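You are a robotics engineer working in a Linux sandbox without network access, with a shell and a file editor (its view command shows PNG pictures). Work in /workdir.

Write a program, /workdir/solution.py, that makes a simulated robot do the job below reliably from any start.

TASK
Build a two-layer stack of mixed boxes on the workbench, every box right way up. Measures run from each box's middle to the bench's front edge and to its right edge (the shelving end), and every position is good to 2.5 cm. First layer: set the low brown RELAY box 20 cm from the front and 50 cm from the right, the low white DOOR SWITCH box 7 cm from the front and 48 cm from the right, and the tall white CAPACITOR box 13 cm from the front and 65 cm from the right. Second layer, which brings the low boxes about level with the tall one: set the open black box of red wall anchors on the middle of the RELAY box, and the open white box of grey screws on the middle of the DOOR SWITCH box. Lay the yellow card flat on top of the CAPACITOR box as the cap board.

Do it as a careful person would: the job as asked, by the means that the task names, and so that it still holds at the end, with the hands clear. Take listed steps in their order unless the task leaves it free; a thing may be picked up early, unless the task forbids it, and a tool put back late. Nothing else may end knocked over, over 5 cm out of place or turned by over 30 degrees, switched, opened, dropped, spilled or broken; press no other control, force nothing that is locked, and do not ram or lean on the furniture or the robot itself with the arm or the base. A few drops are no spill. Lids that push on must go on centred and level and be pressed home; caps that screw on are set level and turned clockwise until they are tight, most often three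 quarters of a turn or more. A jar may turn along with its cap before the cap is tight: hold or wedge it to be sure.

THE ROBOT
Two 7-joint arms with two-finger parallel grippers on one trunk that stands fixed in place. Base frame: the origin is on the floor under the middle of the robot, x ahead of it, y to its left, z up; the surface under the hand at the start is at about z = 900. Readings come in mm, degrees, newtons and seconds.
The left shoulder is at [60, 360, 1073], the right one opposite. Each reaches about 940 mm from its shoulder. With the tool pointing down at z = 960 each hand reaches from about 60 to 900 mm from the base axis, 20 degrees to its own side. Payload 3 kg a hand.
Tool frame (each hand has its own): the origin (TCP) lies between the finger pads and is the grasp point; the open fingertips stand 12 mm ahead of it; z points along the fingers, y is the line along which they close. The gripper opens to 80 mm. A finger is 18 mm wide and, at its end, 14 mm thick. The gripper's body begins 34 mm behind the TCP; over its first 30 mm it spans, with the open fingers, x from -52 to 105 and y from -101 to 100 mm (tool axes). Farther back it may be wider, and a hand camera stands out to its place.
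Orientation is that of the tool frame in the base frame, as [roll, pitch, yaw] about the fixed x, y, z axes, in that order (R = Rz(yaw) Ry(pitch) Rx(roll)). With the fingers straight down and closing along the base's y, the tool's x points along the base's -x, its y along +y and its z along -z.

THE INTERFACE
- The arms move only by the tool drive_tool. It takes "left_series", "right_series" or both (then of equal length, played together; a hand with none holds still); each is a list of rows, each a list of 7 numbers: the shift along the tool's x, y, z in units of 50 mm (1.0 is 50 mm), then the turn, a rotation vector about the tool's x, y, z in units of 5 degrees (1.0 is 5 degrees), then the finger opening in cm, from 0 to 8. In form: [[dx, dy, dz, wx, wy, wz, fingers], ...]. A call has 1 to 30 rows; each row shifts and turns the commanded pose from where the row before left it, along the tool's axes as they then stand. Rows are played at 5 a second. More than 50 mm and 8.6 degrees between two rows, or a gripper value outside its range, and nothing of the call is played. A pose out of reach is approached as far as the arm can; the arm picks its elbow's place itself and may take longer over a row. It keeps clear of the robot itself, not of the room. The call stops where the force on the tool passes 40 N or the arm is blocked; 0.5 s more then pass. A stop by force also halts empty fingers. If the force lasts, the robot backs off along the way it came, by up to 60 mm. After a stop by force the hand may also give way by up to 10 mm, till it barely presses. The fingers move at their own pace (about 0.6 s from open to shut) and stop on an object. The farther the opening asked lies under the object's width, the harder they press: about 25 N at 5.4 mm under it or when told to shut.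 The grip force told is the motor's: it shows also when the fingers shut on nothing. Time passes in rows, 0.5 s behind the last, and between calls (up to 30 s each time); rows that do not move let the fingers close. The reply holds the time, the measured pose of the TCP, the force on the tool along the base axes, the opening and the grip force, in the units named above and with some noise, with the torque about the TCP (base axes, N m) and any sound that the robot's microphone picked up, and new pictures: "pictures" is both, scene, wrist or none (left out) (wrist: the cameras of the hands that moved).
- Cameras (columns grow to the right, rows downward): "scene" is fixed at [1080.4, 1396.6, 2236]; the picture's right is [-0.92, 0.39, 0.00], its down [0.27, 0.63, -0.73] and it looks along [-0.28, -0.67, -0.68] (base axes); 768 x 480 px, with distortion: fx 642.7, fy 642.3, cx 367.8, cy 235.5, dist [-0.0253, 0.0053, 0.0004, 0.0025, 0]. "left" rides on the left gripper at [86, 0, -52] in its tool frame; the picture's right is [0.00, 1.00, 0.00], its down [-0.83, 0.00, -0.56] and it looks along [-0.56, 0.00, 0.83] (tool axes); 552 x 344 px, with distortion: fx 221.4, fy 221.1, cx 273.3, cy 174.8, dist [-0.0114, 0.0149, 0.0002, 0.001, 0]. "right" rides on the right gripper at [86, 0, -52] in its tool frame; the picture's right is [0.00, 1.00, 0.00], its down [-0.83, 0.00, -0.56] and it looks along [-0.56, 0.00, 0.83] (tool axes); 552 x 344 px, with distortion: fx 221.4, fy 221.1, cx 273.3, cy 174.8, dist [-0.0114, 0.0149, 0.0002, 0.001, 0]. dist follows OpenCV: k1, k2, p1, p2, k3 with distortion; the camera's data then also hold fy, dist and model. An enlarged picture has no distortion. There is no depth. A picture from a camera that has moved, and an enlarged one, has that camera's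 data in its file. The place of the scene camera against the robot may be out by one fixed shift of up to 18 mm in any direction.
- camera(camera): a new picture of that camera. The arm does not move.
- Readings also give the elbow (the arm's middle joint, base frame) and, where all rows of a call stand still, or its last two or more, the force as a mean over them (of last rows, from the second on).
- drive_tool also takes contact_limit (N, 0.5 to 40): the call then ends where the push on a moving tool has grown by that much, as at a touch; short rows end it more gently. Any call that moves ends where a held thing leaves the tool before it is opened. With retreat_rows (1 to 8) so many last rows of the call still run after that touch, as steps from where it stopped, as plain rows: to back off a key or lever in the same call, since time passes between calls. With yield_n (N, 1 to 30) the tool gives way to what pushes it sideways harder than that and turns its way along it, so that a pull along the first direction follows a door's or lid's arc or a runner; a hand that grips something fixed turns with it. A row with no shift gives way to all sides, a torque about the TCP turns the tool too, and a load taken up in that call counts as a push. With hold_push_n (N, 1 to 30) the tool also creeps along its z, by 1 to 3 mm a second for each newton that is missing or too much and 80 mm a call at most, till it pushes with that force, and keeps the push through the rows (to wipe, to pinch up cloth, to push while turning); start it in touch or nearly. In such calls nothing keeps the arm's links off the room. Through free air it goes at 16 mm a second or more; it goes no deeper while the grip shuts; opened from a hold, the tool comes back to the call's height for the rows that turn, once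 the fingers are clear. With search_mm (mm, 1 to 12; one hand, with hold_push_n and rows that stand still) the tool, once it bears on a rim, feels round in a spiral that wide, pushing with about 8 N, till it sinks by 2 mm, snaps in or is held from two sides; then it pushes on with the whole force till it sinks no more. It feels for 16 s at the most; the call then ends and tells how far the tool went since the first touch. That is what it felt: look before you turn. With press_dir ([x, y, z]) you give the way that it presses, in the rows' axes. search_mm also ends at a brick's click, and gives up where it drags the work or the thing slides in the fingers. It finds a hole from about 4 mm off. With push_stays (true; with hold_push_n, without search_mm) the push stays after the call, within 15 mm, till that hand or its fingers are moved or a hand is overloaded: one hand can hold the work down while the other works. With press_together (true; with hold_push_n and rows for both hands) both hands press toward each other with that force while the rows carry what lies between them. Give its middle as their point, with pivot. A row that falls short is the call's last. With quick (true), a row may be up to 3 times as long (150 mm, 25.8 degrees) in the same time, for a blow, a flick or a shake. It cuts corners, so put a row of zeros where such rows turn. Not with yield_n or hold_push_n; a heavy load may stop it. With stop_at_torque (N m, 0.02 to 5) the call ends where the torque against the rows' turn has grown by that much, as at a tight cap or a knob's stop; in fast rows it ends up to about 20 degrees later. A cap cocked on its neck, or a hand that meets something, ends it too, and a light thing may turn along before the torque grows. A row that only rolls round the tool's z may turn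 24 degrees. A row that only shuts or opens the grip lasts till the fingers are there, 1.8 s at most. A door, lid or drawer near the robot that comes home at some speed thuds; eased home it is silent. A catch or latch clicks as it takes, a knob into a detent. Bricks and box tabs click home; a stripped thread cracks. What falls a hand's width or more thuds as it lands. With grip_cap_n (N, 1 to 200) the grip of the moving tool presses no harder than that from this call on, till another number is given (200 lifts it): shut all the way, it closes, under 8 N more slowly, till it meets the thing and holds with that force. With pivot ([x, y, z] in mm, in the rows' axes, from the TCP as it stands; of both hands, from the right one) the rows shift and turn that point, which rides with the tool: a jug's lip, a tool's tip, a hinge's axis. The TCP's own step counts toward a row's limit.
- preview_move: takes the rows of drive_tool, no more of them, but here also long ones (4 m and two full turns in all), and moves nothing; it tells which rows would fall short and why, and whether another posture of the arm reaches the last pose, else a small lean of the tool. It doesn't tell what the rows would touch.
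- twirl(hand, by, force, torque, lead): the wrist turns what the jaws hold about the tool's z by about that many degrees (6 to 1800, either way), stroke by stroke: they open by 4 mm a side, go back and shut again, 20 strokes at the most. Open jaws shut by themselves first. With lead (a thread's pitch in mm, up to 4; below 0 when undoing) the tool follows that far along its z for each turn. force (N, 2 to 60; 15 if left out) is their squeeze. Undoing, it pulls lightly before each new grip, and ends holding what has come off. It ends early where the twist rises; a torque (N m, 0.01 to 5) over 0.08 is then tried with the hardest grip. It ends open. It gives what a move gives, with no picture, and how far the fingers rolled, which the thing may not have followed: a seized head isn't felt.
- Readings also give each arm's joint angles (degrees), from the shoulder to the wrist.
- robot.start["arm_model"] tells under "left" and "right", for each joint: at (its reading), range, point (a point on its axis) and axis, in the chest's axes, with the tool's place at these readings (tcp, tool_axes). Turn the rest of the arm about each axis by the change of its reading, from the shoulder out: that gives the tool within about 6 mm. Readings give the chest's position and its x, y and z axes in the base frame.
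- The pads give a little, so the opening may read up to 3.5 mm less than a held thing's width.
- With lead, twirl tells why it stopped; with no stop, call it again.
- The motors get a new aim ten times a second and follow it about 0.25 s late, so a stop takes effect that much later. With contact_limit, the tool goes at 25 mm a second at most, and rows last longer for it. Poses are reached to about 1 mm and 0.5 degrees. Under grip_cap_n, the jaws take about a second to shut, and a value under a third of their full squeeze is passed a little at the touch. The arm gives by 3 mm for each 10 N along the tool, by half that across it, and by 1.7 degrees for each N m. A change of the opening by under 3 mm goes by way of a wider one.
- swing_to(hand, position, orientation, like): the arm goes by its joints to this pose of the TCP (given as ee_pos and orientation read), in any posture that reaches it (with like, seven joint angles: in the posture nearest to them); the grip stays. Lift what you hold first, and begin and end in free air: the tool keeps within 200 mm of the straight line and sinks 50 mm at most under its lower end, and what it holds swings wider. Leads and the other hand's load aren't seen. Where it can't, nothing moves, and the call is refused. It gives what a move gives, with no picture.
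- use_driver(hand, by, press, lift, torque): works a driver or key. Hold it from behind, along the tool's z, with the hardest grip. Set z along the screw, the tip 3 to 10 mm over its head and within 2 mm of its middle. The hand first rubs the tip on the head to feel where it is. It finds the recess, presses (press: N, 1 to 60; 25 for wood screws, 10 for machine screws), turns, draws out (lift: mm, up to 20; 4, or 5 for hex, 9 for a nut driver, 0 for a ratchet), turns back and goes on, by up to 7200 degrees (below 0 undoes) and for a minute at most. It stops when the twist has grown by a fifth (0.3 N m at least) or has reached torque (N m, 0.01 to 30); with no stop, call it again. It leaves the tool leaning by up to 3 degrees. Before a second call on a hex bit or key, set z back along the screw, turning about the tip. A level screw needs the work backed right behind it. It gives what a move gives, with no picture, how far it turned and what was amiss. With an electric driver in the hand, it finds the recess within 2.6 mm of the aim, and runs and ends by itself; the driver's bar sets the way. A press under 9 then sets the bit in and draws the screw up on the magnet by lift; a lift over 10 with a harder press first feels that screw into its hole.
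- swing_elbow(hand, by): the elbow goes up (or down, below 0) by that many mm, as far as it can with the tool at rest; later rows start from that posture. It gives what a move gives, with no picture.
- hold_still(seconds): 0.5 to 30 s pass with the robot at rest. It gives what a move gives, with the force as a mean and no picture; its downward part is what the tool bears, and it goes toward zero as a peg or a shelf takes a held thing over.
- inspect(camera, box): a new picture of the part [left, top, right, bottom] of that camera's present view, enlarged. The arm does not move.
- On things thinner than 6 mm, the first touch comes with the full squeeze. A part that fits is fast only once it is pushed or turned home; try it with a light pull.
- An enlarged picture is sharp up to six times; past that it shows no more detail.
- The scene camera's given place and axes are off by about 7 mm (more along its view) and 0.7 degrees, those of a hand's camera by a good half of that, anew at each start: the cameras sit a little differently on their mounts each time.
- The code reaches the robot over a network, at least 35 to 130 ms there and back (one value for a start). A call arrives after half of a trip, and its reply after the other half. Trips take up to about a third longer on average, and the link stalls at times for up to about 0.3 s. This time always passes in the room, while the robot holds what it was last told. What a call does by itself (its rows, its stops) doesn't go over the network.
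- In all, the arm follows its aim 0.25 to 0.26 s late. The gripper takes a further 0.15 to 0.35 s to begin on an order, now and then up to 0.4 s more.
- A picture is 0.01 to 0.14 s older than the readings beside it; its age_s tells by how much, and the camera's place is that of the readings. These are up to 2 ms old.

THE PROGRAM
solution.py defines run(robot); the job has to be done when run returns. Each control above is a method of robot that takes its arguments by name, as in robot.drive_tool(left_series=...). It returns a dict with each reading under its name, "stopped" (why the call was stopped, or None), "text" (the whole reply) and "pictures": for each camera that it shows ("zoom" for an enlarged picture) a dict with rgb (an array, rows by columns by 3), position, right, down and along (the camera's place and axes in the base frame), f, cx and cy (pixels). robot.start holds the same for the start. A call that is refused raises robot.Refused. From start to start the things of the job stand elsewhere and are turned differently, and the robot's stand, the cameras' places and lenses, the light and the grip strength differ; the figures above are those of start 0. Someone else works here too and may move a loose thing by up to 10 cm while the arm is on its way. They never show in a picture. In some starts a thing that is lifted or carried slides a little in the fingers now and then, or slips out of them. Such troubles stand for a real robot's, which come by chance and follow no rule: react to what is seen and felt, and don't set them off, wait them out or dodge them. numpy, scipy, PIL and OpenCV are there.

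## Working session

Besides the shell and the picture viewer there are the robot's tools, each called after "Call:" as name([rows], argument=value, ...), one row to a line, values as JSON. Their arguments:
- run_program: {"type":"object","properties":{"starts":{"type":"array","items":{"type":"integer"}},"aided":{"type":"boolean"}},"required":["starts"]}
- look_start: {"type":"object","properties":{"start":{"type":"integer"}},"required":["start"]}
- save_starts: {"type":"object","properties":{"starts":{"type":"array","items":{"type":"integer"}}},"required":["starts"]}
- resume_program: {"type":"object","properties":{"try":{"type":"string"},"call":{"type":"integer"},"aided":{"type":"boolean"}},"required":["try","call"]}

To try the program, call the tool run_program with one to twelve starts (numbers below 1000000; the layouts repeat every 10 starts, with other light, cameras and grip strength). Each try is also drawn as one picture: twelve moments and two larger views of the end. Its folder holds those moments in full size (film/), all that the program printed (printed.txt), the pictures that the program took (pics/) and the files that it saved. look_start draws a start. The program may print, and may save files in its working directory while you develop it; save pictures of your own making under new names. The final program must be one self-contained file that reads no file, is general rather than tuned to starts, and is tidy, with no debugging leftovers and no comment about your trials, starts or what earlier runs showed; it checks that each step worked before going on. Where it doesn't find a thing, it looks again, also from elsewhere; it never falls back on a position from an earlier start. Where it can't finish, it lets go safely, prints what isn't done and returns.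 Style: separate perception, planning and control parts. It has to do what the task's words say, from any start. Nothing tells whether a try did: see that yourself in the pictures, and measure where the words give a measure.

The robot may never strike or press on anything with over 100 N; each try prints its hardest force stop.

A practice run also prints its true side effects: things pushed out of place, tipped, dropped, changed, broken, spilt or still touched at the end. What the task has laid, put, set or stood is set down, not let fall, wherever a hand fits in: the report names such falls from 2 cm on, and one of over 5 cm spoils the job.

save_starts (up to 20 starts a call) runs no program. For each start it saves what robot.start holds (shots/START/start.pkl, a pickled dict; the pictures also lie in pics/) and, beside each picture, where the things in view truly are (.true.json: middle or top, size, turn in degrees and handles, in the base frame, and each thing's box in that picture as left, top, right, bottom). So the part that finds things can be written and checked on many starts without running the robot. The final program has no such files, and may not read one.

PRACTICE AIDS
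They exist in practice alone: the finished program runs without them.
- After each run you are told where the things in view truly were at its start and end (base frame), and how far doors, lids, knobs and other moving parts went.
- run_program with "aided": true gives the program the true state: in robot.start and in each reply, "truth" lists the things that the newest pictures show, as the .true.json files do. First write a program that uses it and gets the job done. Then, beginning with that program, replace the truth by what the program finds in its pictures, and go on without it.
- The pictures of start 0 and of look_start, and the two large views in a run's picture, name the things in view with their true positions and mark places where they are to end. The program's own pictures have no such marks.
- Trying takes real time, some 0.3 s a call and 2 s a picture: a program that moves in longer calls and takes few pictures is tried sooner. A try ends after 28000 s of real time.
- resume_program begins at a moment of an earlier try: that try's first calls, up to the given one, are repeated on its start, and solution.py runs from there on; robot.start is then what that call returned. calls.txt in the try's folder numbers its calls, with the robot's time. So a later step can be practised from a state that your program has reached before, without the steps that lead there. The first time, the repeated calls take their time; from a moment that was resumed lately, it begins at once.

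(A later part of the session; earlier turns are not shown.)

```bash
cd /workdir/dev; ls -la . parts; cat build.sh; cat parts/00_head.py parts/10_geometry.py
```

```text
.:
total 160
drwxr-xr-x 3 agent agent  4096 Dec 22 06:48 .
drwxr-xr-x 7 agent agent  4096 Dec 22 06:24 ..
-rwxr-xr-x 1 agent agent   312 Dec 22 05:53 build.sh
-rw-r--r-- 1 agent agent   175 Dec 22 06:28 cache.py
-rw-r--r-- 1 agent agent   792 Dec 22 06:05 data.py
-rw-r--r-- 1 agent agent   921 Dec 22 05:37 e1.py
-rw-r--r-- 1 agent agent  1732 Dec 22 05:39 e2.py
-rw-r--r-- 1 agent agent  2512 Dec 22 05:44 e3.py
-rw-r--r-- 1 agent agent   668 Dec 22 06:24 fk.py
-rw-r--r-- 1 agent agent   450 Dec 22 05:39 mont.py
-rw-r--r-- 1 agent agent  1476 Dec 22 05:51 ov.py
drwxr-xr-x 2 agent agent  4096 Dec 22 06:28 parts
-rw-r--r-- 1 agent agent   758 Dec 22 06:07 plan_test.py
-rw-r--r-- 1 agent agent  1059 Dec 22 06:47 ptest.py
-rw-r--r-- 1 agent agent  2347 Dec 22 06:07 shim.py
-rw-r--r-- 1 agent agent 36463 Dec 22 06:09 sol.py
-rw-r--r-- 1 agent agent   674 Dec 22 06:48 t1.py
-rw-r--r-- 1 agent agent  1775 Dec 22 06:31 t2.py
-rw-r--r-- 1 agent agent  1891 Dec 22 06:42 t3.py
-rw-r--r-- 1 agent agent  1601 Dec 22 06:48 t4.py
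-rw-r--r-- 1 agent agent  1499 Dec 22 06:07 truth_eyes.py
-rw-r--r-- 1 agent agent 37962 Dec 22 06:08 tsol.py
-rw-r--r-- 1 agent agent  3017 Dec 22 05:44 xlib.py

parts:
total 72
drwxr-xr-x 2 agent agent  4096 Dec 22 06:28 .
drwxr-xr-x 3 agent agent  4096 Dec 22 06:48 ..
-rw-r--r-- 1 agent agent  2007 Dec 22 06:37 00_head.py
-rw-r--r-- 1 agent agent  6870 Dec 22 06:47 10_geometry.py
-rw-r--r-- 1 agent agent 16822 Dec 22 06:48 20_perception.py
-rw-r--r-- 1 agent agent 14930 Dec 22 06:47 30_planning.py
-rw-r--r-- 1 agent agent 10751 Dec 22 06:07 40_control.py
-rw-r--r-- 1 agent agent  2560 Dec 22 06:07 50_job.py
#!/bin/bash
# build.sh truth|dev|final [extra]
cd /workdir/dev
case $1 in
truth) cat parts/00* parts/10* parts/30* parts/40* truth_eyes.py parts/50* shim.py $2 > ../solution.py;;
dev) cat parts/*.py shim.py $2 > ../solution.py;;
final) cat parts/*.py > ../solution.py;;
esac
cat parts/*.py > /workdir/dev/sol.py
"""Builds a two-layer stack of mixed boxes on the workbench.

The closed boxes are wider than a gripper opens, so they are slid to their places, between
both hands or, where only one fits, in front of one. The open boxes and the card are
gripped from above. After every move the bench is looked over again, and whatever is not
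yet right is done next, in the task's order.

Lengths are in mm, angles in degrees and forces in N; places are in the robot's base frame.
"""
import functools
import itertools
import math
from dataclasses import dataclass, field, replace

import cv2
import numpy as np
from scipy.spatial.transform import Rotation

# ======================================================================================
# The job
# ======================================================================================

RELAY, DOOR_SWITCH, CAPACITOR = "RELAY box", "DOOR SWITCH box", "CAPACITOR box"
ANCHORS, SCREWS, CARD = "box of wall anchors", "box of screws", "yellow card"

# Length, width and height.
SIZES = {
    RELAY: (150, 120, 70),
    DOOR_SWITCH: (190, 120, 60),
    CAPACITOR: (165, 120, 110),
    ANCHORS: (112, 72, 52),
    SCREWS: (112, 72, 52),
    CARD: (127, 76, 2),
}

# Distance from the front edge, from the right edge, and the turn that lets all three fit.
FIRST_LAYER = {RELAY: (200, 500, 90), DOOR_SWITCH: (70, 480, 90), CAPACITOR: (130, 650, 0)}

# Aiming this little off the measures keeps the boxes from rubbing on each other.
ELBOW_ROOM = {RELAY: (4, -1), DOOR_SWITCH: (-1, -1), CAPACITOR: (0, 3)}

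# What goes on top of what.
SECOND_LAYER = {ANCHORS: RELAY, SCREWS: DOOR_SWITCH, CARD: CAPACITOR}

# The shelving, the microwave and its handle, as distances from the bench's front edge,
# right edge and top.
FURNITURE = (
    ((-900, 900), (-400, -15), (-900, 1100)),
    ((482, 900), (775, 1310), (0, 320)),
    ((436, 490), (895, 950), (45, 270)),
)

TOLERANCE = 25.0
HANDS = ("left", "right")


class Trouble(Exception):
    """A step did not go as planned."""


# ======================================================================================
# Geometry
# ======================================================================================

UP = np.array([0.0, 0.0, 1.0])
FINGERS_DOWN = np.diag([-1.0, 1.0, -1.0])


def wrap(angle, period=360.0):
    return (angle + period / 2) % period - period / 2


def heading(angle):
    return np.array([math.cos(math.radians(angle)), math.sin(math.radians(angle)), 0.0])


def turn(axis, angle):
    return Rotation.from_rotvec(np.asarray(axis, float) * angle, degrees=True).as_matrix()


def lattice(xs, ys, zs):
    return np.stack(np.meshgrid(xs, ys, zs, indexing="ij"), -1).reshape(-1, 3).astype(float)


@dataclass(frozen=True)
class Block:
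    """An upright cuboid: the middle of its foot, the heading of its length, and its size."""

    x: float
    y: float
    z: float
    yaw: float
    size: tuple

    @property
    def foot(self):
        return np.array([self.x, self.y, self.z])

    @property
    def top(self):
        return self.z + self.size[2]

    @property
    def axes(self):
        return np.stack([heading(self.yaw), heading(self.yaw + 90), UP], 1)

    def to_base(self, local):
        return np.asarray(local, float) @ self.axes.T + self.foot

    def to_local(self, points):
        return (points - self.foot) @ self.axes

    def at(self, point):
        return replace(self, x=float(point[0]), y=float(point[1]))

    def towards(self, other, part):
        return replace(self, **{key: (1 - part) * getattr(self, key) + part * getattr(other, key)
                                for key in ("x", "y", "z", "yaw")})

    def apart(self, other):
        return math.hypot(self.x - other.x, self.y - other.y)

    def distance(self, points):
        """Signed distance of points from the surface."""
        half = np.array(self.size) / 2
        beyond = np.abs(self.to_local(points) - half * UP) - half
        return np.linalg.norm(np.maximum(beyond, 0), axis=-1) + np.minimum(beyond.max(-1), 0)

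    def hides(self, points, eye):
        """Which of the points lie behind the block, seen from the eye."""
        half = np.array(self.size) / 2
        start = self.to_local(eye) - half * UP
        rays = (points - eye) @ self.axes + 1e-9
        low, high = (-half - start) / rays, (half - start) / rays
        enter, leave = np.minimum(low, high).max(-1), np.maximum(low, high).min(-1)
        return (enter < leave) & (leave > 0) & ((1 - enter) * np.linalg.norm(rays, axis=-1) > 1)

    def gap(self, other):
        """Room between the two outlines seen from above; negative where they overlap."""
        a, b = self.axes[:2, :2], other.axes[:2, :2]
        normals = np.hstack([a, b]).T
        reach = np.abs(normals @ a) @ self.size[:2] + np.abs(normals @ b) @ other.size[:2]
        return float((np.abs(normals @ (self.foot - other.foot)[:2]) - reach / 2).max())

    def clearance(self, other):
        return max(self.gap(other), self.z - other.top, other.z - self.top)


@dataclass(frozen=True)
class Bench:
    """The bench top: its front right corner and the heading from its front to its back."""

    x: float
    y: float
    z: float
    yaw: float

    def point(self, front, right):
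        corner = np.array([self.x, self.y, self.z])
        return corner + front * heading(self.yaw) + right * heading(self.yaw + 90)

    def measures(self, points):
        """Distances of points from the front edge and from the right edge."""
        offset = points - self.point(0, 0)
        return offset @ heading(self.yaw), offset @ heading(self.yaw + 90)

    def block(self, front, right, height):
        """The block between pairs of distances from the front, the right and the top."""
        x, y, _ = self.point(np.mean(front), np.mean(right))
        size = (np.ptp(front), np.ptp(right), np.ptp(height))
        return Block(x, y, self.z + height[0], self.yaw, size)

    def furniture(self):
        return [self.block(*span) for span in FURNITURE]


@dataclass
class Scene:
    bench: Bench
    things: dict = field(default_factory=dict)


# A tool pose is an array [x, y, z, spin, tilt x, tilt y]: the hand, fingers down, is spun
# about the vertical and then tilted about a level axis. Poses blend linearly, and a spin
# kept within the hand's range never winds the wrist up.
SPIN_RANGE = {"left": (-180.0, 75.0), "right": (-75.0, 180.0)}


def axes_of(pose):
    return turn([pose[4], pose[5], 0], 1) @ turn(UP, pose[3]) @ FINGERS_DOWN


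def pose_of(hand, position, axes):
    normal = np.cross(-UP, axes[:, 2])
    lean = math.degrees(math.atan2(np.linalg.norm(normal), -axes[2, 2]))
    tilt = normal * lean / max(np.linalg.norm(normal), 1e-9)
    spun = turn(tilt, -1) @ axes @ FINGERS_DOWN
    middle = np.mean(SPIN_RANGE[hand])
    spin = middle + wrap(math.degrees(math.atan2(spun[1, 0], spun[0, 0])) - middle)
    return np.array([*position, spin, tilt[0], tilt[1]])


def placed(points, pose):
    """Points of the tool frame in the base frame."""
    return points @ axes_of(pose).T + pose[:3]


def shifted(pose, offset):
    return pose + np.r_[offset, 0, 0, 0]


def at_height(pose, z):
    return shifted(pose, UP * (z - pose[2]))


def carried(pose, start, end):
    """The pose that goes along with a block that moves from start to end."""
    angle = end.yaw - start.yaw
    tilt = turn(UP, angle)[:2, :2] @ pose[4:]
    return np.r_[end.to_base(start.to_local(pose[:3])), pose[3] + angle, tilt]


def stages(start, end, step=20.0):
    """Blocks along the straight way from start to end, both included."""
    way = np.linalg.norm(end.foot - start.foot) + 2 * abs(end.yaw - start.yaw)
    return [start.towards(end, part) for part in np.linspace(0, 1, 2 + int(way / step))]



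FULL_OPENING = 80.0
FINGERTIP = 12.0


def shell(xs, ys, zs, step=11.0):
    """Points over the surface of a cuboid."""
    ranges = [np.linspace(a, b, 2 + int(abs(b - a) / step)) for a, b in (xs, ys, zs)]
    points = lattice(*ranges)
    return points[((points == points.min(0)) | (points == points.max(0))).any(1)]


def rings(radius, zs):
    return np.array([radius * heading(a) + z * UP for a in range(0, 360, 15) for z in zs])


# The palm, the block on its back, the camera and the wrist, in the tool frame.
HAND_BODY = np.vstack([
    shell((-20, 20), (-101, 100), (-98, -34), 15),
    shell((-52, -26), (-15, 15), (-85, -38)),
    shell((68, 107), (-15, 15), (-75, -36)),
    rings(88, (-108, -145)),
    rings(65, (-180, -230)),
])


def finger_points(opening, side):
    inner = opening / 2
    points = np.vstack([shell((-9, 9), (inner, inner + 14), (-10, FINGERTIP), 5),
                        shell((-10, 10), (inner + 8, inner + 26), (-34, -16), 7)])
    return points * [1, side, 1]


def hand_points(opening):
    return np.vstack([finger_points(opening, 1), finger_points(opening, -1), HAND_BODY])
```

```bash
cd /workdir/dev; cat parts/20_perception.py
```

```text
# ======================================================================================
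# Perception
# ======================================================================================

BENCH_HEIGHT = 900.0

# Places in front of the robot at which, taken together, a camera sees mostly bare bench.
BENCH_PATCH = lattice(range(540, 860, 15), range(-450, 650, 15), [BENCH_HEIGHT])

# Ranges of brightness, redness and yellowness, each measured against the bench's own.
COLOURS = {
    "bench": ((-0.9, 0.4), (-0.05, 0.11), (-0.1, 0.14)),
    "brown": ((-0.6, 0.4), (0.07, 0.25), (0.08, 0.45)),
    "white": ((-0.05, 1.2), (-0.22, -0.06), (-0.4, -0.16)),
    "yellow": ((-0.2, 1.0), (-0.16, 0.07), (0.2, 1.6)),
    "red": ((-2.6, -0.5), (0.04, 1.3), (-0.4, 0.0)),
    "grey": ((-2.2, -0.2), (-0.22, -0.04), (-0.4, -0.12)),
}
COLOUR_SLACK = np.array([0.2, 0.04, 0.06], np.float32)
TOP_COLOUR = {RELAY: "brown", DOOR_SWITCH: "white", CAPACITOR: "white",
              ANCHORS: "red", SCREWS: "grey", CARD: "yellow"}

# The open boxes narrow toward their rims.
RIMS = {ANCHORS: (92, 56, 55), SCREWS: (99, 57, 55)}
TOPS = {**SIZES, **RIMS}

EDGE_WEIGHTS = np.array([0.8, 2.0, 1.4], np.float32)
FAINTEST_EDGE = 0.05
MAP_STEP = 4.0


def sample(image, pixels):
    """Image values at pixel positions, of any shape."""
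    flat = pixels.reshape(-1, 2).astype(np.float32)
    rows = np.resize(flat, (len(flat) // 1024 + 1, 1024, 2))
    values = cv2.remap(image, rows, None, cv2.INTER_LINEAR, borderMode=cv2.BORDER_REPLICATE)
    return values.reshape(rows.size // 2, -1)[:len(flat)].reshape(pixels.shape[:-1] + image.shape[2:])


def likeness(colours, name):
    """How well colours fall into a named range, from 0 to 1."""
    low, high = np.array(COLOURS[name], np.float32).T
    beyond = np.maximum(np.maximum(low - colours, colours - high), 0) / COLOUR_SLACK
    return np.maximum(1 - beyond.sum(-1), 0)


class View:
    """A picture of a hand camera, as brightness, redness and yellowness on a log scale."""

    def __init__(self, hand, picture, mount, tool, opening):
        self.hand, self.picture, self.mount = hand, picture, mount
        seam = lattice([8.7], [opening / 2 + 9.3], np.linspace(0, 5, 5))
        self.seams = [placed(seam * [1, side, 1], tool) for side in (1, -1)]
        self.nominal = np.array([picture[key] for key in ("right", "down", "along")], float).T
        self.correct()
        red, green, blue = np.moveaxis(np.log(cv2.GaussianBlur(
            picture["rgb"].astype(np.float32), (0, 0), 0.7) + 6), -1, 0)
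        self.colours = np.dstack([(red + green) / 2, red - green, green - blue])
        self.free = np.zeros(red.shape, np.float32)
        self.free[3:-3, 3:-3] = 1
        for side in (1, -1):
            finger = self.project(placed(finger_points(opening, side), tool))
            hull = cv2.convexHull(finger.round().astype(np.int32))
            cv2.fillConvexPoly(self.free, hull, 0)
            cv2.polylines(self.free, [hull], True, 0, 18)
        patch = BENCH_PATCH[self.sees(BENCH_PATCH)]
        if len(patch):
            self.colours -= np.median(self.colours_at(patch), 0)

    def correct(self):
        """Applies the newest estimate of how the camera really sits on its mount."""
        self.position = self.picture["position"] + self.nominal @ self.mount[:3]
        self.axes = self.nominal @ turn(self.mount[3:], 1)

    def project(self, points):
        picture = self.picture
        local = (points - self.position) @ self.axes
        x, y = np.moveaxis(local[..., :2] / np.maximum(local[..., 2:], 1e-3), -1, 0).clip(-3, 3)
        k1, k2, p1, p2, k3 = picture["dist"]
        r = np.minimum(x * x + y * y, 3.0)
        bend = 1 + r * (k1 + r * (k2 + r * k3))
        u = x * bend + 2 * p1 * x * y + p2 * (r + 2 * x * x)
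        v = y * bend + 2 * p2 * x * y + p1 * (r + 2 * y * y)
        return np.stack([picture["f"] * u + picture["cx"], picture["fy"] * v + picture["cy"]], -1)

    def sees(self, points, blocks=()):
        """Which points are in the picture, and behind neither a finger nor one of the blocks."""
        seen = (sample(self.free, self.project(points)) > 0.99) & \
            ((points - self.position) @ self.axes[:, 2] > 20)
        for block in blocks:
            seen[seen] = ~block.hides(points[seen], self.position)
        return seen

    def colours_at(self, points):
        return sample(self.colours, self.project(points))

    def edges(self, points, directions, radius):
        """Looks for an edge along each of the directions, within a radius of its point.

        Returns how far across it lies, in pixels (NaN where there is none), and how many
        pixels a point moves that way for each mm along the base axes.
        """
        pixels = self.project(points)
        slopes = self.project(points[:, None] + 0.1 * np.eye(3)) * 10 - pixels[:, None] * 10
        along = np.einsum("ni,nij->nj", directions, slopes)
        along /= np.linalg.norm(along, axis=1, keepdims=True) + 1e-9
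        across = along[:, ::-1] * [1, -1]
        slopes = np.einsum("nij,nj->ni", slopes, across)
        step = np.maximum(radius * np.linalg.norm(slopes, axis=1), 2.0) / 8
        steps = np.arange(-9, 10)

        line = pixels[:, None] + (step[:, None] * steps)[..., None] * across[:, None]
        across, along = ((np.maximum(step, 1.0)[:, None] * way)[:, None] for way in (across, along))
        changes = EDGE_WEIGHTS * np.array([
            sample(self.colours, line + k * along + across) - sample(self.colours, line + k * along - across)
            for k in (-4, -2, 0, 2, 4)])
        strength = np.linalg.norm(changes.mean(0), axis=2) - 0.5 * np.linalg.norm(changes.std(0), axis=2)
        before, middle, after = strength[:, :-2], strength[:, 1:-1], strength[:, 2:]
        peaks = (middle >= before) & (middle > after) & (middle > FAINTEST_EDGE)
        best = (peaks * np.sqrt(np.abs(middle)) * np.exp(-(steps[1:-1] / 8) ** 2)).argmax(1)
        before, middle, after = (a[np.arange(len(best)), best] for a in (before, middle, after))
        fine = (after - before) / (2 * np.maximum(2 * middle - before - after, 1e-6))
        return np.where(peaks.any(1), (steps[1:-1][best] + fine) * step, np.nan), slopes


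def outline(name, thing):
    """Points along the edges of a thing or of the bench, and the directions of those edges."""
    if isinstance(thing, Bench):
        lines = [(thing.point(0, 0), thing.point(0, 1200)), (thing.point(0, 0), thing.point(520, 0))]
    else:
        length, width, height = TOPS[name]
        foot = thing.to_base(np.array([[1, 1, 0], [-1, 1, 0], [-1, -1, 0], [1, -1, 0]])
                             * [length / 2, width / 2, 0])
        top = foot + height * UP
        lines = list(zip(top, np.roll(top, 1, 0)))
        if name in FIRST_LAYER:
            lines += list(zip(foot, top)) + list(zip(foot, np.roll(foot, 1, 0)))
    points, directions = [], []
    for a, b in lines:
        length = np.linalg.norm(b - a)
        far = np.linspace(9, length - 9, min(40, int(length / 10)))
        points += [a + (b - a) * part for part in far / length]
        directions += [(b - a) / length] * len(far)
    return np.array(points), np.array(directions)


def edge_matches(view, name, thing, blocks, radius):
    """The visible points of an outline, their directions, and what View.edges finds there."""
    points, directions = outline(name, thing)
    seen = view.sees(points, blocks + [thing] * (name in FIRST_LAYER))
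    return (points[seen], directions[seen], *view.edges(points[seen], directions[seen], radius))


def gauss_newton(equations, prior, drift):
    """The step that best solves (rows, misses, weights), with each unknown held by a prior."""
    normal, pull = np.diag(prior ** -2.0), -drift / prior ** 2
    for rows, misses, weights in equations:
        normal += rows.T @ (rows * weights[:, None])
        pull += rows.T @ (misses * weights)
    return np.linalg.solve(normal, pull)


def moved(thing, dx, dy, dyaw, dz=0.0):
    return replace(thing, x=thing.x + dx, y=thing.y + dy, z=thing.z + dz, yaw=thing.yaw + dyaw)


def mount_rows(view, points, slopes):
    twist = np.radians(np.cross(points - view.position, slopes))
    return -np.hstack([slopes @ view.nominal, twist @ view.nominal])


def edge_equations(view, name, thing, blocks, radius):
    """How the edges found bear on a thing's x, y, yaw and z and on the camera's mount."""
    points, _, misses, slopes = edge_matches(view, name, thing, blocks, radius)
    found = ~np.isnan(misses)
    points, misses, slopes = points[found], misses[found], slopes[found]
    swing = np.radians(np.cross(points - [thing.x, thing.y, 0], slopes)[:, 2:])
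    rows = np.hstack([slopes[:, :2], swing, slopes[:, 2:], mount_rows(view, points, slopes)])
    noise = 0.4 + (radius / 8 + (name in RIMS)) * np.linalg.norm(slopes, axis=1)
    return rows, misses, 0.25 / (noise ** 2 + misses ** 2)


def finger_equation(view):
    """The seams behind the two finger pads lie evenly about the tool; this bears on the mount."""
    rows, misses = [], []
    for seam in view.seams:
        miss, slopes = view.edges(seam, np.gradient(seam, axis=0), 3.0)
        rows.append(mount_rows(view, seam, slopes).mean(0))
        misses.append(np.median(miss))
    miss = np.mean(misses, keepdims=True)
    return np.mean(rows, 0, keepdims=True), np.nan_to_num(miss), 10.0 * np.isfinite(miss)


def refine(views, name, thing, blocks, radii=(14, 9, 6, 4, 3, 3)):
    """Fits a thing's place and turn to the edges near its outline; its height may give a little."""
    fitted = thing
    for radius in radii:
        equations = [edge_equations(view, name, fitted, blocks, radius) for view in views]
        step = gauss_newton([(rows[:, :4], *rest) for rows, *rest in equations],
                            np.array([10.0, 10.0, 6.0, 0.7]), np.array([0, 0, 0, fitted.z - thing.z]))
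        fitted = moved(fitted, *step)
    return fitted


def calibrate(views, mounts, scene):
    """Fits the cameras' mounts together with the bench and all that was found on it.

    The unknowns are six for each mount, the bench's height, and x, y and yaw for each item.
    """
    items = {"bench": scene.bench, **scene.things}
    prior = np.r_[[3.0] * 3, [0.3] * 3, [3.0] * 3, [0.3] * 3, 3.0, [20.0] * 3 * len(items)]
    unknowns = np.eye(len(prior))
    for radius in (12, 9, 6, 4, 3, 3, 3):
        equations = []
        for view in views:
            mount = 6 * HANDS.index(view.hand) + np.arange(6)
            for index, name in enumerate(items):
                blocks = [block for other, block in items.items() if other not in (name, "bench")]
                rows, *rest = edge_equations(view, name, items[name], blocks, radius)
                columns = np.r_[13 + 3 * index + np.arange(3), 12, mount]
                equations.append((rows @ unknowns[columns], *rest))
            if radius == 3:
                rows, *rest = finger_equation(view)
                equations.append((rows @ unknowns[mount], *rest))
        drift = np.r_[mounts["left"], mounts["right"], items["bench"].z - BENCH_HEIGHT]
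        step = gauss_newton(equations, prior, drift @ unknowns[:13])
        for hand, change in zip(HANDS, step[:12].reshape(2, 6)):
            mounts[hand] += change
        for view in views:
            view.correct()
        items = {name: moved(item, *change, step[12])
                 for (name, item), change in zip(items.items(), step[13:].reshape(-1, 3))}
    return Scene(items.pop("bench"), items)


def overhead_maps(views, colour, area, blocks):
    """The views merged into maps of the plane on top of an area.

    Returns the maps' places, the evidence for a colour from -1 to 1, and the evidence for
    an edge as a complex number whose angle is twice the heading of the edge's normal.
    """
    xs, ys = (np.arange(-side / 2, side / 2, MAP_STEP) for side in area.size[:2])
    places = area.to_base(lattice(xs, ys, [area.size[2]])).reshape(len(xs), len(ys), 3)
    seen, votes, edges = 0.5, 0.0, 0.0
    for view in views:
        visible, colours = view.sees(places, blocks), view.colours_at(places)
        dx, dy = np.gradient(colours * EDGE_WEIGHTS, axis=(0, 1))
        slope = dx + 1j * dy
        seen += visible
        votes += visible * (2 * likeness(colours, colour) - 1)
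        edges += visible * (slope ** 2).sum(2) / ((np.abs(slope) ** 2).sum(2) + FAINTEST_EDGE ** 2)
    return places, votes / seen, edges / seen


def find_bench(views):
    """The bench whose front and right edges best divide its colour from the surroundings."""
    rise = np.repeat([-1.0, 1.0], 4)
    options = []
    for yaw in range(-12, 13, 2):
        area = Block(620, -100, BENCH_HEIGHT, yaw, (760, 1500, 0))
        places, evidence, _ = overhead_maps(views, "bench", area, [])
        evidence = np.maximum(evidence, 0)
        fronts = np.correlate(evidence.mean(1), rise, "same")[:100]
        front = fronts.argmax()
        rights = np.correlate(evidence[front:front + 110].mean(0), rise, "same")[:130]
        options.append((fronts.max() + rights.max(), Bench(*places[front, rights.argmax()], yaw)))
    return refine(views, "bench", max(options, key=lambda option: option[0])[1], [], (16, 12, 9))


@functools.cache
def templates(size, yaw):
    """Filters that answer to the colour of a top of this size and turn, and to its outline."""
    reach = int(math.hypot(*size[:2]) / 2 / MAP_STEP) + 4
    span = np.arange(-reach, reach + 1) * MAP_STEP
    local = Block(0, 0, 0, yaw, size).to_local(lattice(span, span, [0]))
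    ends, sides = (np.abs(local[:, :2]) - np.array(size[:2]) / 2).T.reshape(2, len(span), len(span))
    outside = np.maximum(ends, sides)
    top, ring = outside < -2, (outside > 2) & (outside < 14)
    border = np.maximum(1 - np.abs(outside) / 7, 0)
    return top / top.sum() - 0.3 * ring / ring.sum(), np.sign(ends - sides) * border / border.sum()


def guesses(views, name, area, blocks, count):
    """The likeliest places for a thing that stands in an area."""
    plane = replace(area, z=area.z + TOPS[name][2])
    places, colour, edges = overhead_maps(views, TOP_COLOUR[name], plane, blocks)
    yaws = np.arange(-90, 90, 6)
    scores = []
    for yaw in yaws:
        aligned = (edges * np.exp(-2j * math.radians(yaw))).real
        filled, framed = (cv2.filter2D(np.float32(image), -1, template, borderType=cv2.BORDER_CONSTANT)
                          for image, template in zip((colour, aligned), templates(TOPS[name], yaw)))
        scores.append(np.maximum(filled + 0.5, 0) * np.maximum(framed, 0))
    best, turns = np.max(scores, 0), np.argmax(scores, 0)
    found = []
    for _ in range(count):
        peak = np.unravel_index(best.argmax(), best.shape)
        if best[peak] > 0.04:
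            found.append(Block(*places[peak][:2], area.z, area.yaw + yaws[turns[peak]], SIZES[name]))
        best[np.linalg.norm(places - places[peak], axis=2) < 25] = 0
    return found


def edge_support(views, name, thing, blocks, radius):
    """The share of an outline that lies on edges; of length and width, the poorer one."""
    hits, counts = np.zeros((2, 2))
    for view in views:
        _, directions, misses, _ = edge_matches(view, name, thing, blocks, radius)
        for k, axis in enumerate((heading(thing.yaw), heading(thing.yaw + 90))):
            bearing = np.abs(directions @ axis) < 0.5
            hits[k] += (~np.isnan(misses[bearing])).sum()
            counts[k] += bearing.sum()
    return (hits / (counts + 2)).min()


def colour_support(views, name, thing, blocks):
    parts = np.linspace(-0.42, 0.42, 11)
    length, width, height = TOPS[name]
    points = thing.to_base(lattice(parts * length, parts * width, [height - 2]))
    colours = np.vstack([view.colours_at(points[view.sees(points, blocks)]) for view in views])
    tape = likeness(colours, "brown").sum() if TOP_COLOUR[name] == "white" else 0
    return likeness(colours, TOP_COLOUR[name]).sum() / (len(colours) - 0.8 * tape + 10)


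def candidates(views, name, scene):
    """Yields fitted places for a thing, on the bench and on the boxes that could carry it."""
    others = scene.bench.furniture() + [b for other, b in scene.things.items() if other != name]
    floors = [(scene.bench.block((-60, 560), (-20, 1400), (0, 0)), 3)]
    if name in SECOND_LAYER:
        floors += [(replace(box, z=box.top, size=(box.size[0] + 100, box.size[1] + 100, 0)), 1)
                   for other, box in scene.things.items() if other in FIRST_LAYER]
    starts = [scene.things[name]] if name in scene.things else []
    for area, count in floors:
        starts += guesses(views, name, area, others, count)
    for start in starts:
        thing = refine(views, name, start, others)
        if min(scene.bench.measures(thing.foot)) > 0:
            yield thing
```

```bash
cd /workdir/dev; cat parts/30_planning.py
```

```text
# ======================================================================================
# Planning
# ======================================================================================

SHOULDERS = {"left": np.array([60.0, 360.0, 1073.0]), "right": np.array([60.0, -360.0, 1073.0])}
WRIST_BEHIND, WRIST_ASIDE, ARM_LENGTH = 207.0, 88.0, 700.0
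CLUTTER_HEIGHT = 30.0
TRAVEL_HEIGHT = 200.0
STAND_OFF = 16.0
GRIP_DEPTH = 24.0
SET_DOWN_HEIGHT = 15.0


def wrist_of(pose):
    return pose[:3] - WRIST_BEHIND * axes_of(pose)[:, 2]


def in_reach(hand, pose):
    along = axes_of(pose)[:, 2]
    arm = wrist_of(pose) - SHOULDERS[hand]
    stretch = math.hypot(np.linalg.norm(np.cross(arm, along)) - WRIST_ASIDE, arm @ along)
    return stretch <= ARM_LENGTH and SPIN_RANGE[hand][0] <= pose[3] <= SPIN_RANGE[hand][1]


def overhead(hand, pose, z):
    """The pose raised to z, and drawn toward the shoulder if the arm is too short up there."""
    pose = at_height(pose, max(z, pose[2]))
    inward = (SHOULDERS[hand] - pose[:3]) * [1, 1, 0]
    for part in np.linspace(0, 0.2, 21):
        if in_reach(hand, shifted(pose, part * inward)):
            return shifted(pose, part * inward)
    return pose


def goal_of(name, scene):
    """Where a thing belongs, turned as little as can be from how it stands."""
    thing = scene.things[name]
    if name in FIRST_LAYER:
        front, right, yaw = FIRST_LAYER[name]
        x, y, z = scene.bench.point(*np.add((front, right), ELBOW_ROOM[name]))
        yaw += scene.bench.yaw
    else:
        base = scene.things[SECOND_LAYER[name]]
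        x, y, z, yaw = base.x, base.y, base.top, base.yaw
    return Block(x, y, z, thing.yaw + wrap(yaw - thing.yaw, 180), thing.size)


@dataclass
class Contact:
    """One hand with both fingertips against a side of a box."""

    hand: str
    outward: float
    way_in: list
    start: np.ndarray
    end: np.ndarray


@dataclass
class Slide:
    name: str
    start: Block
    end: Block
    opening: float
    contacts: list


@dataclass
class Transfer:
    name: str
    start: Block
    end: Block
    hand: str
    way_in: list
    pick: np.ndarray
    carry: list


class Planner:
    """Finds moves that are within reach and keep clear of everything in a scene."""

    def __init__(self, scene):
        self.scene = scene
        self.bench = scene.bench
        self.furniture = self.bench.furniture()

    def obstacles(self, name):
        """All that stands still while a thing moves; what lies on the thing goes with it."""
        moving = self.scene.things[name]
        return self.furniture + [
            block for other, block in self.scene.things.items()
            if other != name and not (block.z > moving.top - 5 and block.gap(moving) < 0)]

    @staticmethod
    def is_clear(points, poses, obstacles, margin):
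        """Whether tool points keep the margin from the obstacles all along a way."""
        cloud = [placed(points, poses[0])]
        for a, b in zip(poses, poses[1:]):
            count = 1 + int((np.linalg.norm((b - a)[:3]) + 2 * np.linalg.norm((b - a)[3:])) / 18)
            cloud += [placed(points, p) for p in np.linspace(a, b, count + 1)[1:]]
        cloud = np.vstack(cloud)
        return all(block.distance(cloud[cloud[:, 2] < block.top + margin]).min(initial=margin)
                   >= margin for block in obstacles)

    def way_in(self, hand, pose, hover_z):
        """From the travel height to a hover straight above a pose."""
        hover = at_height(pose, hover_z)
        return [overhead(hand, hover, self.bench.z + TRAVEL_HEIGHT), hover]

    # Sliding the closed boxes.

    def slides(self, name, goal):
        """Yields first legs of routes that bring a box to the goal, the best first."""
        box = self.scene.things[name]
        for margin in (9.0, 3.0):
            for route in self.routes(box, goal):
                legs = list(zip([box] + route, route))
                if all(self.is_open(name, a, b) for a, b in legs) and \
                        all(any(self.leg_slides(name, a, b, margin)) for a, b in legs[1:]):
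                    yield from itertools.islice(self.leg_slides(name, *legs[0], margin), 4)

    def routes(self, box, goal):
        """The straight way, then ways round one corner, then round two."""
        if abs(goal.yaw - box.yaw) > 45:
            yield [replace(box, yaw=box.yaw + math.copysign(40, goal.yaw - box.yaw))]
            return
        yield [goal]
        ahead, aside = goal.to_local(box.foot)[:2]
        vias = [[(ahead, 0)], [(0, aside)]]
        for detour in (30, -30, 60, -60, 100, -100):
            vias += [[(detour, aside), (detour, 0)], [(ahead, detour), (0, detour)]]
        for via in vias:
            route = [box]
            for place in [goal.at(goal.to_base([*point, 0])) for point in via] + [goal]:
                if place.apart(route[-1]) > 5:
                    route.append(place)
            if len(route) > 1:
                yield route[1:]

    def is_open(self, name, start, end):
        """Whether a box can slide this way, on the bench and touching nothing new."""
        others = [b for b in self.obstacles(name) if b.z < start.top and b.top > start.z]
        least = [min(2.0, start.gap(block) - 1.0) for block in others]
        return self.bench.measures(end.foot)[0] > 45 and all(
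            stage.gap(block) >= room
            for stage in stages(start, end, 10) for block, room in zip(others, least))

    def leg_slides(self, name, start, end, margin):
        yield from self.squeezes(name, start, end, margin)
        yield from self.pushes(name, start, end, margin)

    def squeezes(self, name, start, end, margin):
        """Ways to slide a box between both hands."""
        left = 90 + wrap(start.yaw - 90, 90)
        for grip in self.grips(start):
            found = [list(itertools.islice(
                self.contacts(name, hand, side, start, end, grip, (20, 28, 12, 36, 0), margin), 3))
                for hand, side in zip(HANDS, (left, left + 180))]
            for a, b in itertools.product(*found):
                if self.hands_fit(a.start, b.start, grip[0]):
                    yield Slide(name, start, end, grip[0], [a, b])
                    break

    def pushes(self, name, start, end, margin):
        """Ways to push a box straight ahead of one hand."""
        way = end.foot - start.foot
        behind = math.degrees(math.atan2(-way[1], -way[0]))
        side = behind + wrap(start.yaw - behind, 90)
        if start.apart(end) < 4 or abs(end.yaw - start.yaw) > 20 or \
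                start.apart(end) * abs(math.sin(math.radians(side - behind))) > 6 + start.apart(end) / 10:
            return
        touch = start.foot + 60 * heading(side)
        for grip in self.grips(start, pushing=True):
            for hand in sorted(HANDS, key=lambda h: np.linalg.norm(touch - SHOULDERS[h])):
                leans = (10, 20, 0, 30, -12, -22)
                for contact in self.contacts(name, hand, side, start, end, grip, leans, margin):
                    yield Slide(name, start, end, grip[0], [contact])
                    break

    @staticmethod
    def grips(box, pushing=False):
        """Opening, offset along the side, height of the fingertips and pitch; the best first."""
        top = box.size[2]
        best = min(top - 18, 65 if pushing else 85)
        heights = {best, top - 12, top - 25, max(best - 20, CLUTTER_HEIGHT + 8)}
        offsets = (0,) if pushing else (0, -15, 15, -30, 30, -42, 42)
        return sorted(itertools.product((70, 40, 16), offsets, heights, (0, 10, 20, 32)),
                      key=lambda g: (70 - g[0]) / 2 + abs(g[1]) + abs(g[2] - best) / 2 + g[3])

    def contacts(self, name, hand, side, start, end, grip, leans, margin):
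        """Yields ways for a hand to bear on the side of a box that faces a heading."""
        opening, offset, height, pitch = grip
        across = abs(wrap(side - start.yaw, 180)) > 45
        depth, length = start.size[1::-1] if across else start.size[:2]
        if abs(offset) + opening / 2 + 18 > length / 2:
            return
        outward, along = heading(side), heading(side + 90)
        along = along * math.copysign(1, along @ (start.foot - SHOULDERS[hand]))
        fingers = [finger_points(opening, 1), finger_points(opening, -1)]
        for camera_side, lean in itertools.product((180, 0), leans):
            axes = (turn(np.cross(along, UP), pitch) @ turn(np.cross(UP, outward), lean)
                    @ turn(UP, side + camera_side) @ FINGERS_DOWN)
            z = height - FINGERTIP * axes[2, 2]
            turned = [points @ axes.T + z * UP for points in fingers]
            tips = [points[:, 2].min() for points in turned]
            if max(tips) > start.size[2] - 9 or min(tips) < CLUTTER_HEIGHT:
                continue
            bearing = np.vstack(turned)
            bearing = bearing[bearing[:, 2] < start.size[2]]
            out = depth / 2 - (bearing @ outward).min() - 1.0
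            aside = offset - FINGERTIP * axes[:, 2] @ along
            first = pose_of(hand, start.foot + out * outward + aside * along + z * UP, axes)
            last = carried(first, start, end)
            before = shifted(first, STAND_OFF * outward)
            after = shifted(last, 8 * heading(side + end.yaw - start.yaw))
            way_in = self.way_in(hand, before, before[2] + start.size[2] - min(tips) + 35)
            way = [*way_in, before, first, last, after, shifted(after, 90 * UP)]
            if all(in_reach(hand, pose) for pose in way[:-1]) and \
                    (HAND_BODY @ axes[2]).min() + z > CLUTTER_HEIGHT and \
                    self.is_clear(HAND_BODY, [first], [start], margin) and \
                    self.is_clear(hand_points(opening), way, self.obstacles(name), margin) and \
                    self.is_clear(hand_points(opening), way[:3], self.riders(name), margin):
                yield Contact(hand, side, way_in, first, last)

    def riders(self, name):
        """The thing itself and what lies on it."""
        standing = self.obstacles(name)
        return [block for block in self.scene.things.values() if block not in standing]

    @staticmethod
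    def hands_fit(left, right, opening):
        a, b = (placed(hand_points(opening)[::2], p) for p in (left, right))
        return np.linalg.norm(wrist_of(left) - wrist_of(right)) > 250 and \
            np.linalg.norm(a[:, None] - b[None], axis=2).min() > 40

    # Carrying the open boxes and the card.

    def transfers(self, name, goal):
        """Yields ways to grip a thing across its width and set it down at the goal."""
        thing = self.scene.things[name]
        points, obstacles = hand_points(FULL_OPENING), self.obstacles(name)
        around = [block for block in obstacles if block.top > thing.z + 5]
        beside = [block for block in obstacles if block.top > goal.z + 5]
        grasps = self.grasps(name, goal)
        for margin, direct in ((8.0, False), (3.0, False), (3.0, True), (0.0, True)):
            for hand, pick, end in grasps:
                way_in = self.way_in(hand, pick, pick[2] + (45 if name == CARD else 65))
                place = carried(pick, thing, end)
                if not (in_reach(hand, way_in[1])
                        and all(end.gap(block) > margin for block in beside)
                        and self.is_clear(points, [*way_in, pick], around, margin)
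                        and self.is_clear(HAND_BODY, [pick], [thing], margin)
                        and self.is_clear(points, [shifted(place, 80 * UP), place], beside, margin)):
                    continue
                for way in self.carry_ways(name, end, direct):
                    carry = [carried(pick, thing, block) for block in way]
                    if all(in_reach(hand, pose) for pose in carry) and \
                            all(stage.clearance(block) > 1.5 * margin for a, b in zip(way, way[1:])
                                for stage in stages(a, b, 12)[1:] for block in obstacles) and \
                            self.is_clear(points, carry, obstacles, margin):
                        yield Transfer(name, thing, end, hand, way_in, pick, carry)
                        break

    def grasps(self, name, goal):
        """Hand, tool pose and resulting goal of all grips within reach, the best first."""
        thing = self.scene.things[name]
        leans = (0, 6, -6) if name == CARD else (0, 10, -10, 20, -20, 30, -30)
        ranked = []
        for hand, flip, lean, offset in itertools.product(HANDS, (0, 180), leans, (0, 10, -10, 20, -20)):
            axes = turn(heading(thing.yaw + 90), lean) @ turn(UP, thing.yaw + flip) @ FINGERS_DOWN
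            height = max(0, thing.size[2] - GRIP_DEPTH) - (finger_points(0, 1) @ axes[2]).min()
            pick = pose_of(hand, thing.to_base([offset, 0, height]), axes)
            for twist in (0, 180, -180, 90, -90) if in_reach(hand, pick) else ():
                end = replace(goal, yaw=goal.yaw + twist)
                place = carried(pick, thing, end)
                crosswise = (40 if name == CARD else 8) if twist % 180 else 0
                cost = (abs(lean) + 1.5 * abs(offset) + crosswise
                        + (abs(pick[3]) + abs(place[3]) + abs(place[3] - pick[3])) / 30
                        + np.linalg.norm(pick[:3] - SHOULDERS[hand]) / 10)
                if in_reach(hand, place):
                    ranked.append((cost, hand, pick, end))
        return [option[1:] for option in sorted(ranked, key=lambda option: option[0])]

    def carry_ways(self, name, end, direct):
        """Yields ways, as blocks, from the lift to just above the goal.

        A thing travels low over the bare bench, rises beside its support and crosses a single
        edge, so that it has little to fall on. A direct way leads straight over everything.
        """
        thing = self.scene.things[name]
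        above = replace(end, z=end.z + SET_DOWN_HEIGHT)
        if direct or abs(thing.z - end.z) < 5:
            for z in max(thing.z, end.z) + np.array([SET_DOWN_HEIGHT, 45, 70, 95, 120]):
                yield [replace(thing, z=z), replace(end, z=z), above]
            return
        others = self.obstacles(name)
        landings = []
        for side, room in itertools.product((0, 90, 180, 270) if name == CARD else (0, 180), (28, 85)):
            row = (end.at(end.foot + far * heading(end.yaw + side)) for far in range(60, 260, 5))
            landing = next((b for b in row if all(b.gap(block) > room for block in others)), None)
            if landing and self.bench.measures(landing.foot)[0] > 50:
                landings.append((thing.apart(landing) + 2 * room, landing))
        for _, landing in sorted(landings, key=lambda ranked: ranked[0]):
            for z in thing.z + np.array([CLUTTER_HEIGHT + 10, 60, 85]):
                yield [replace(thing, z=z), replace(landing, z=z), replace(landing, z=above.z), above]
```

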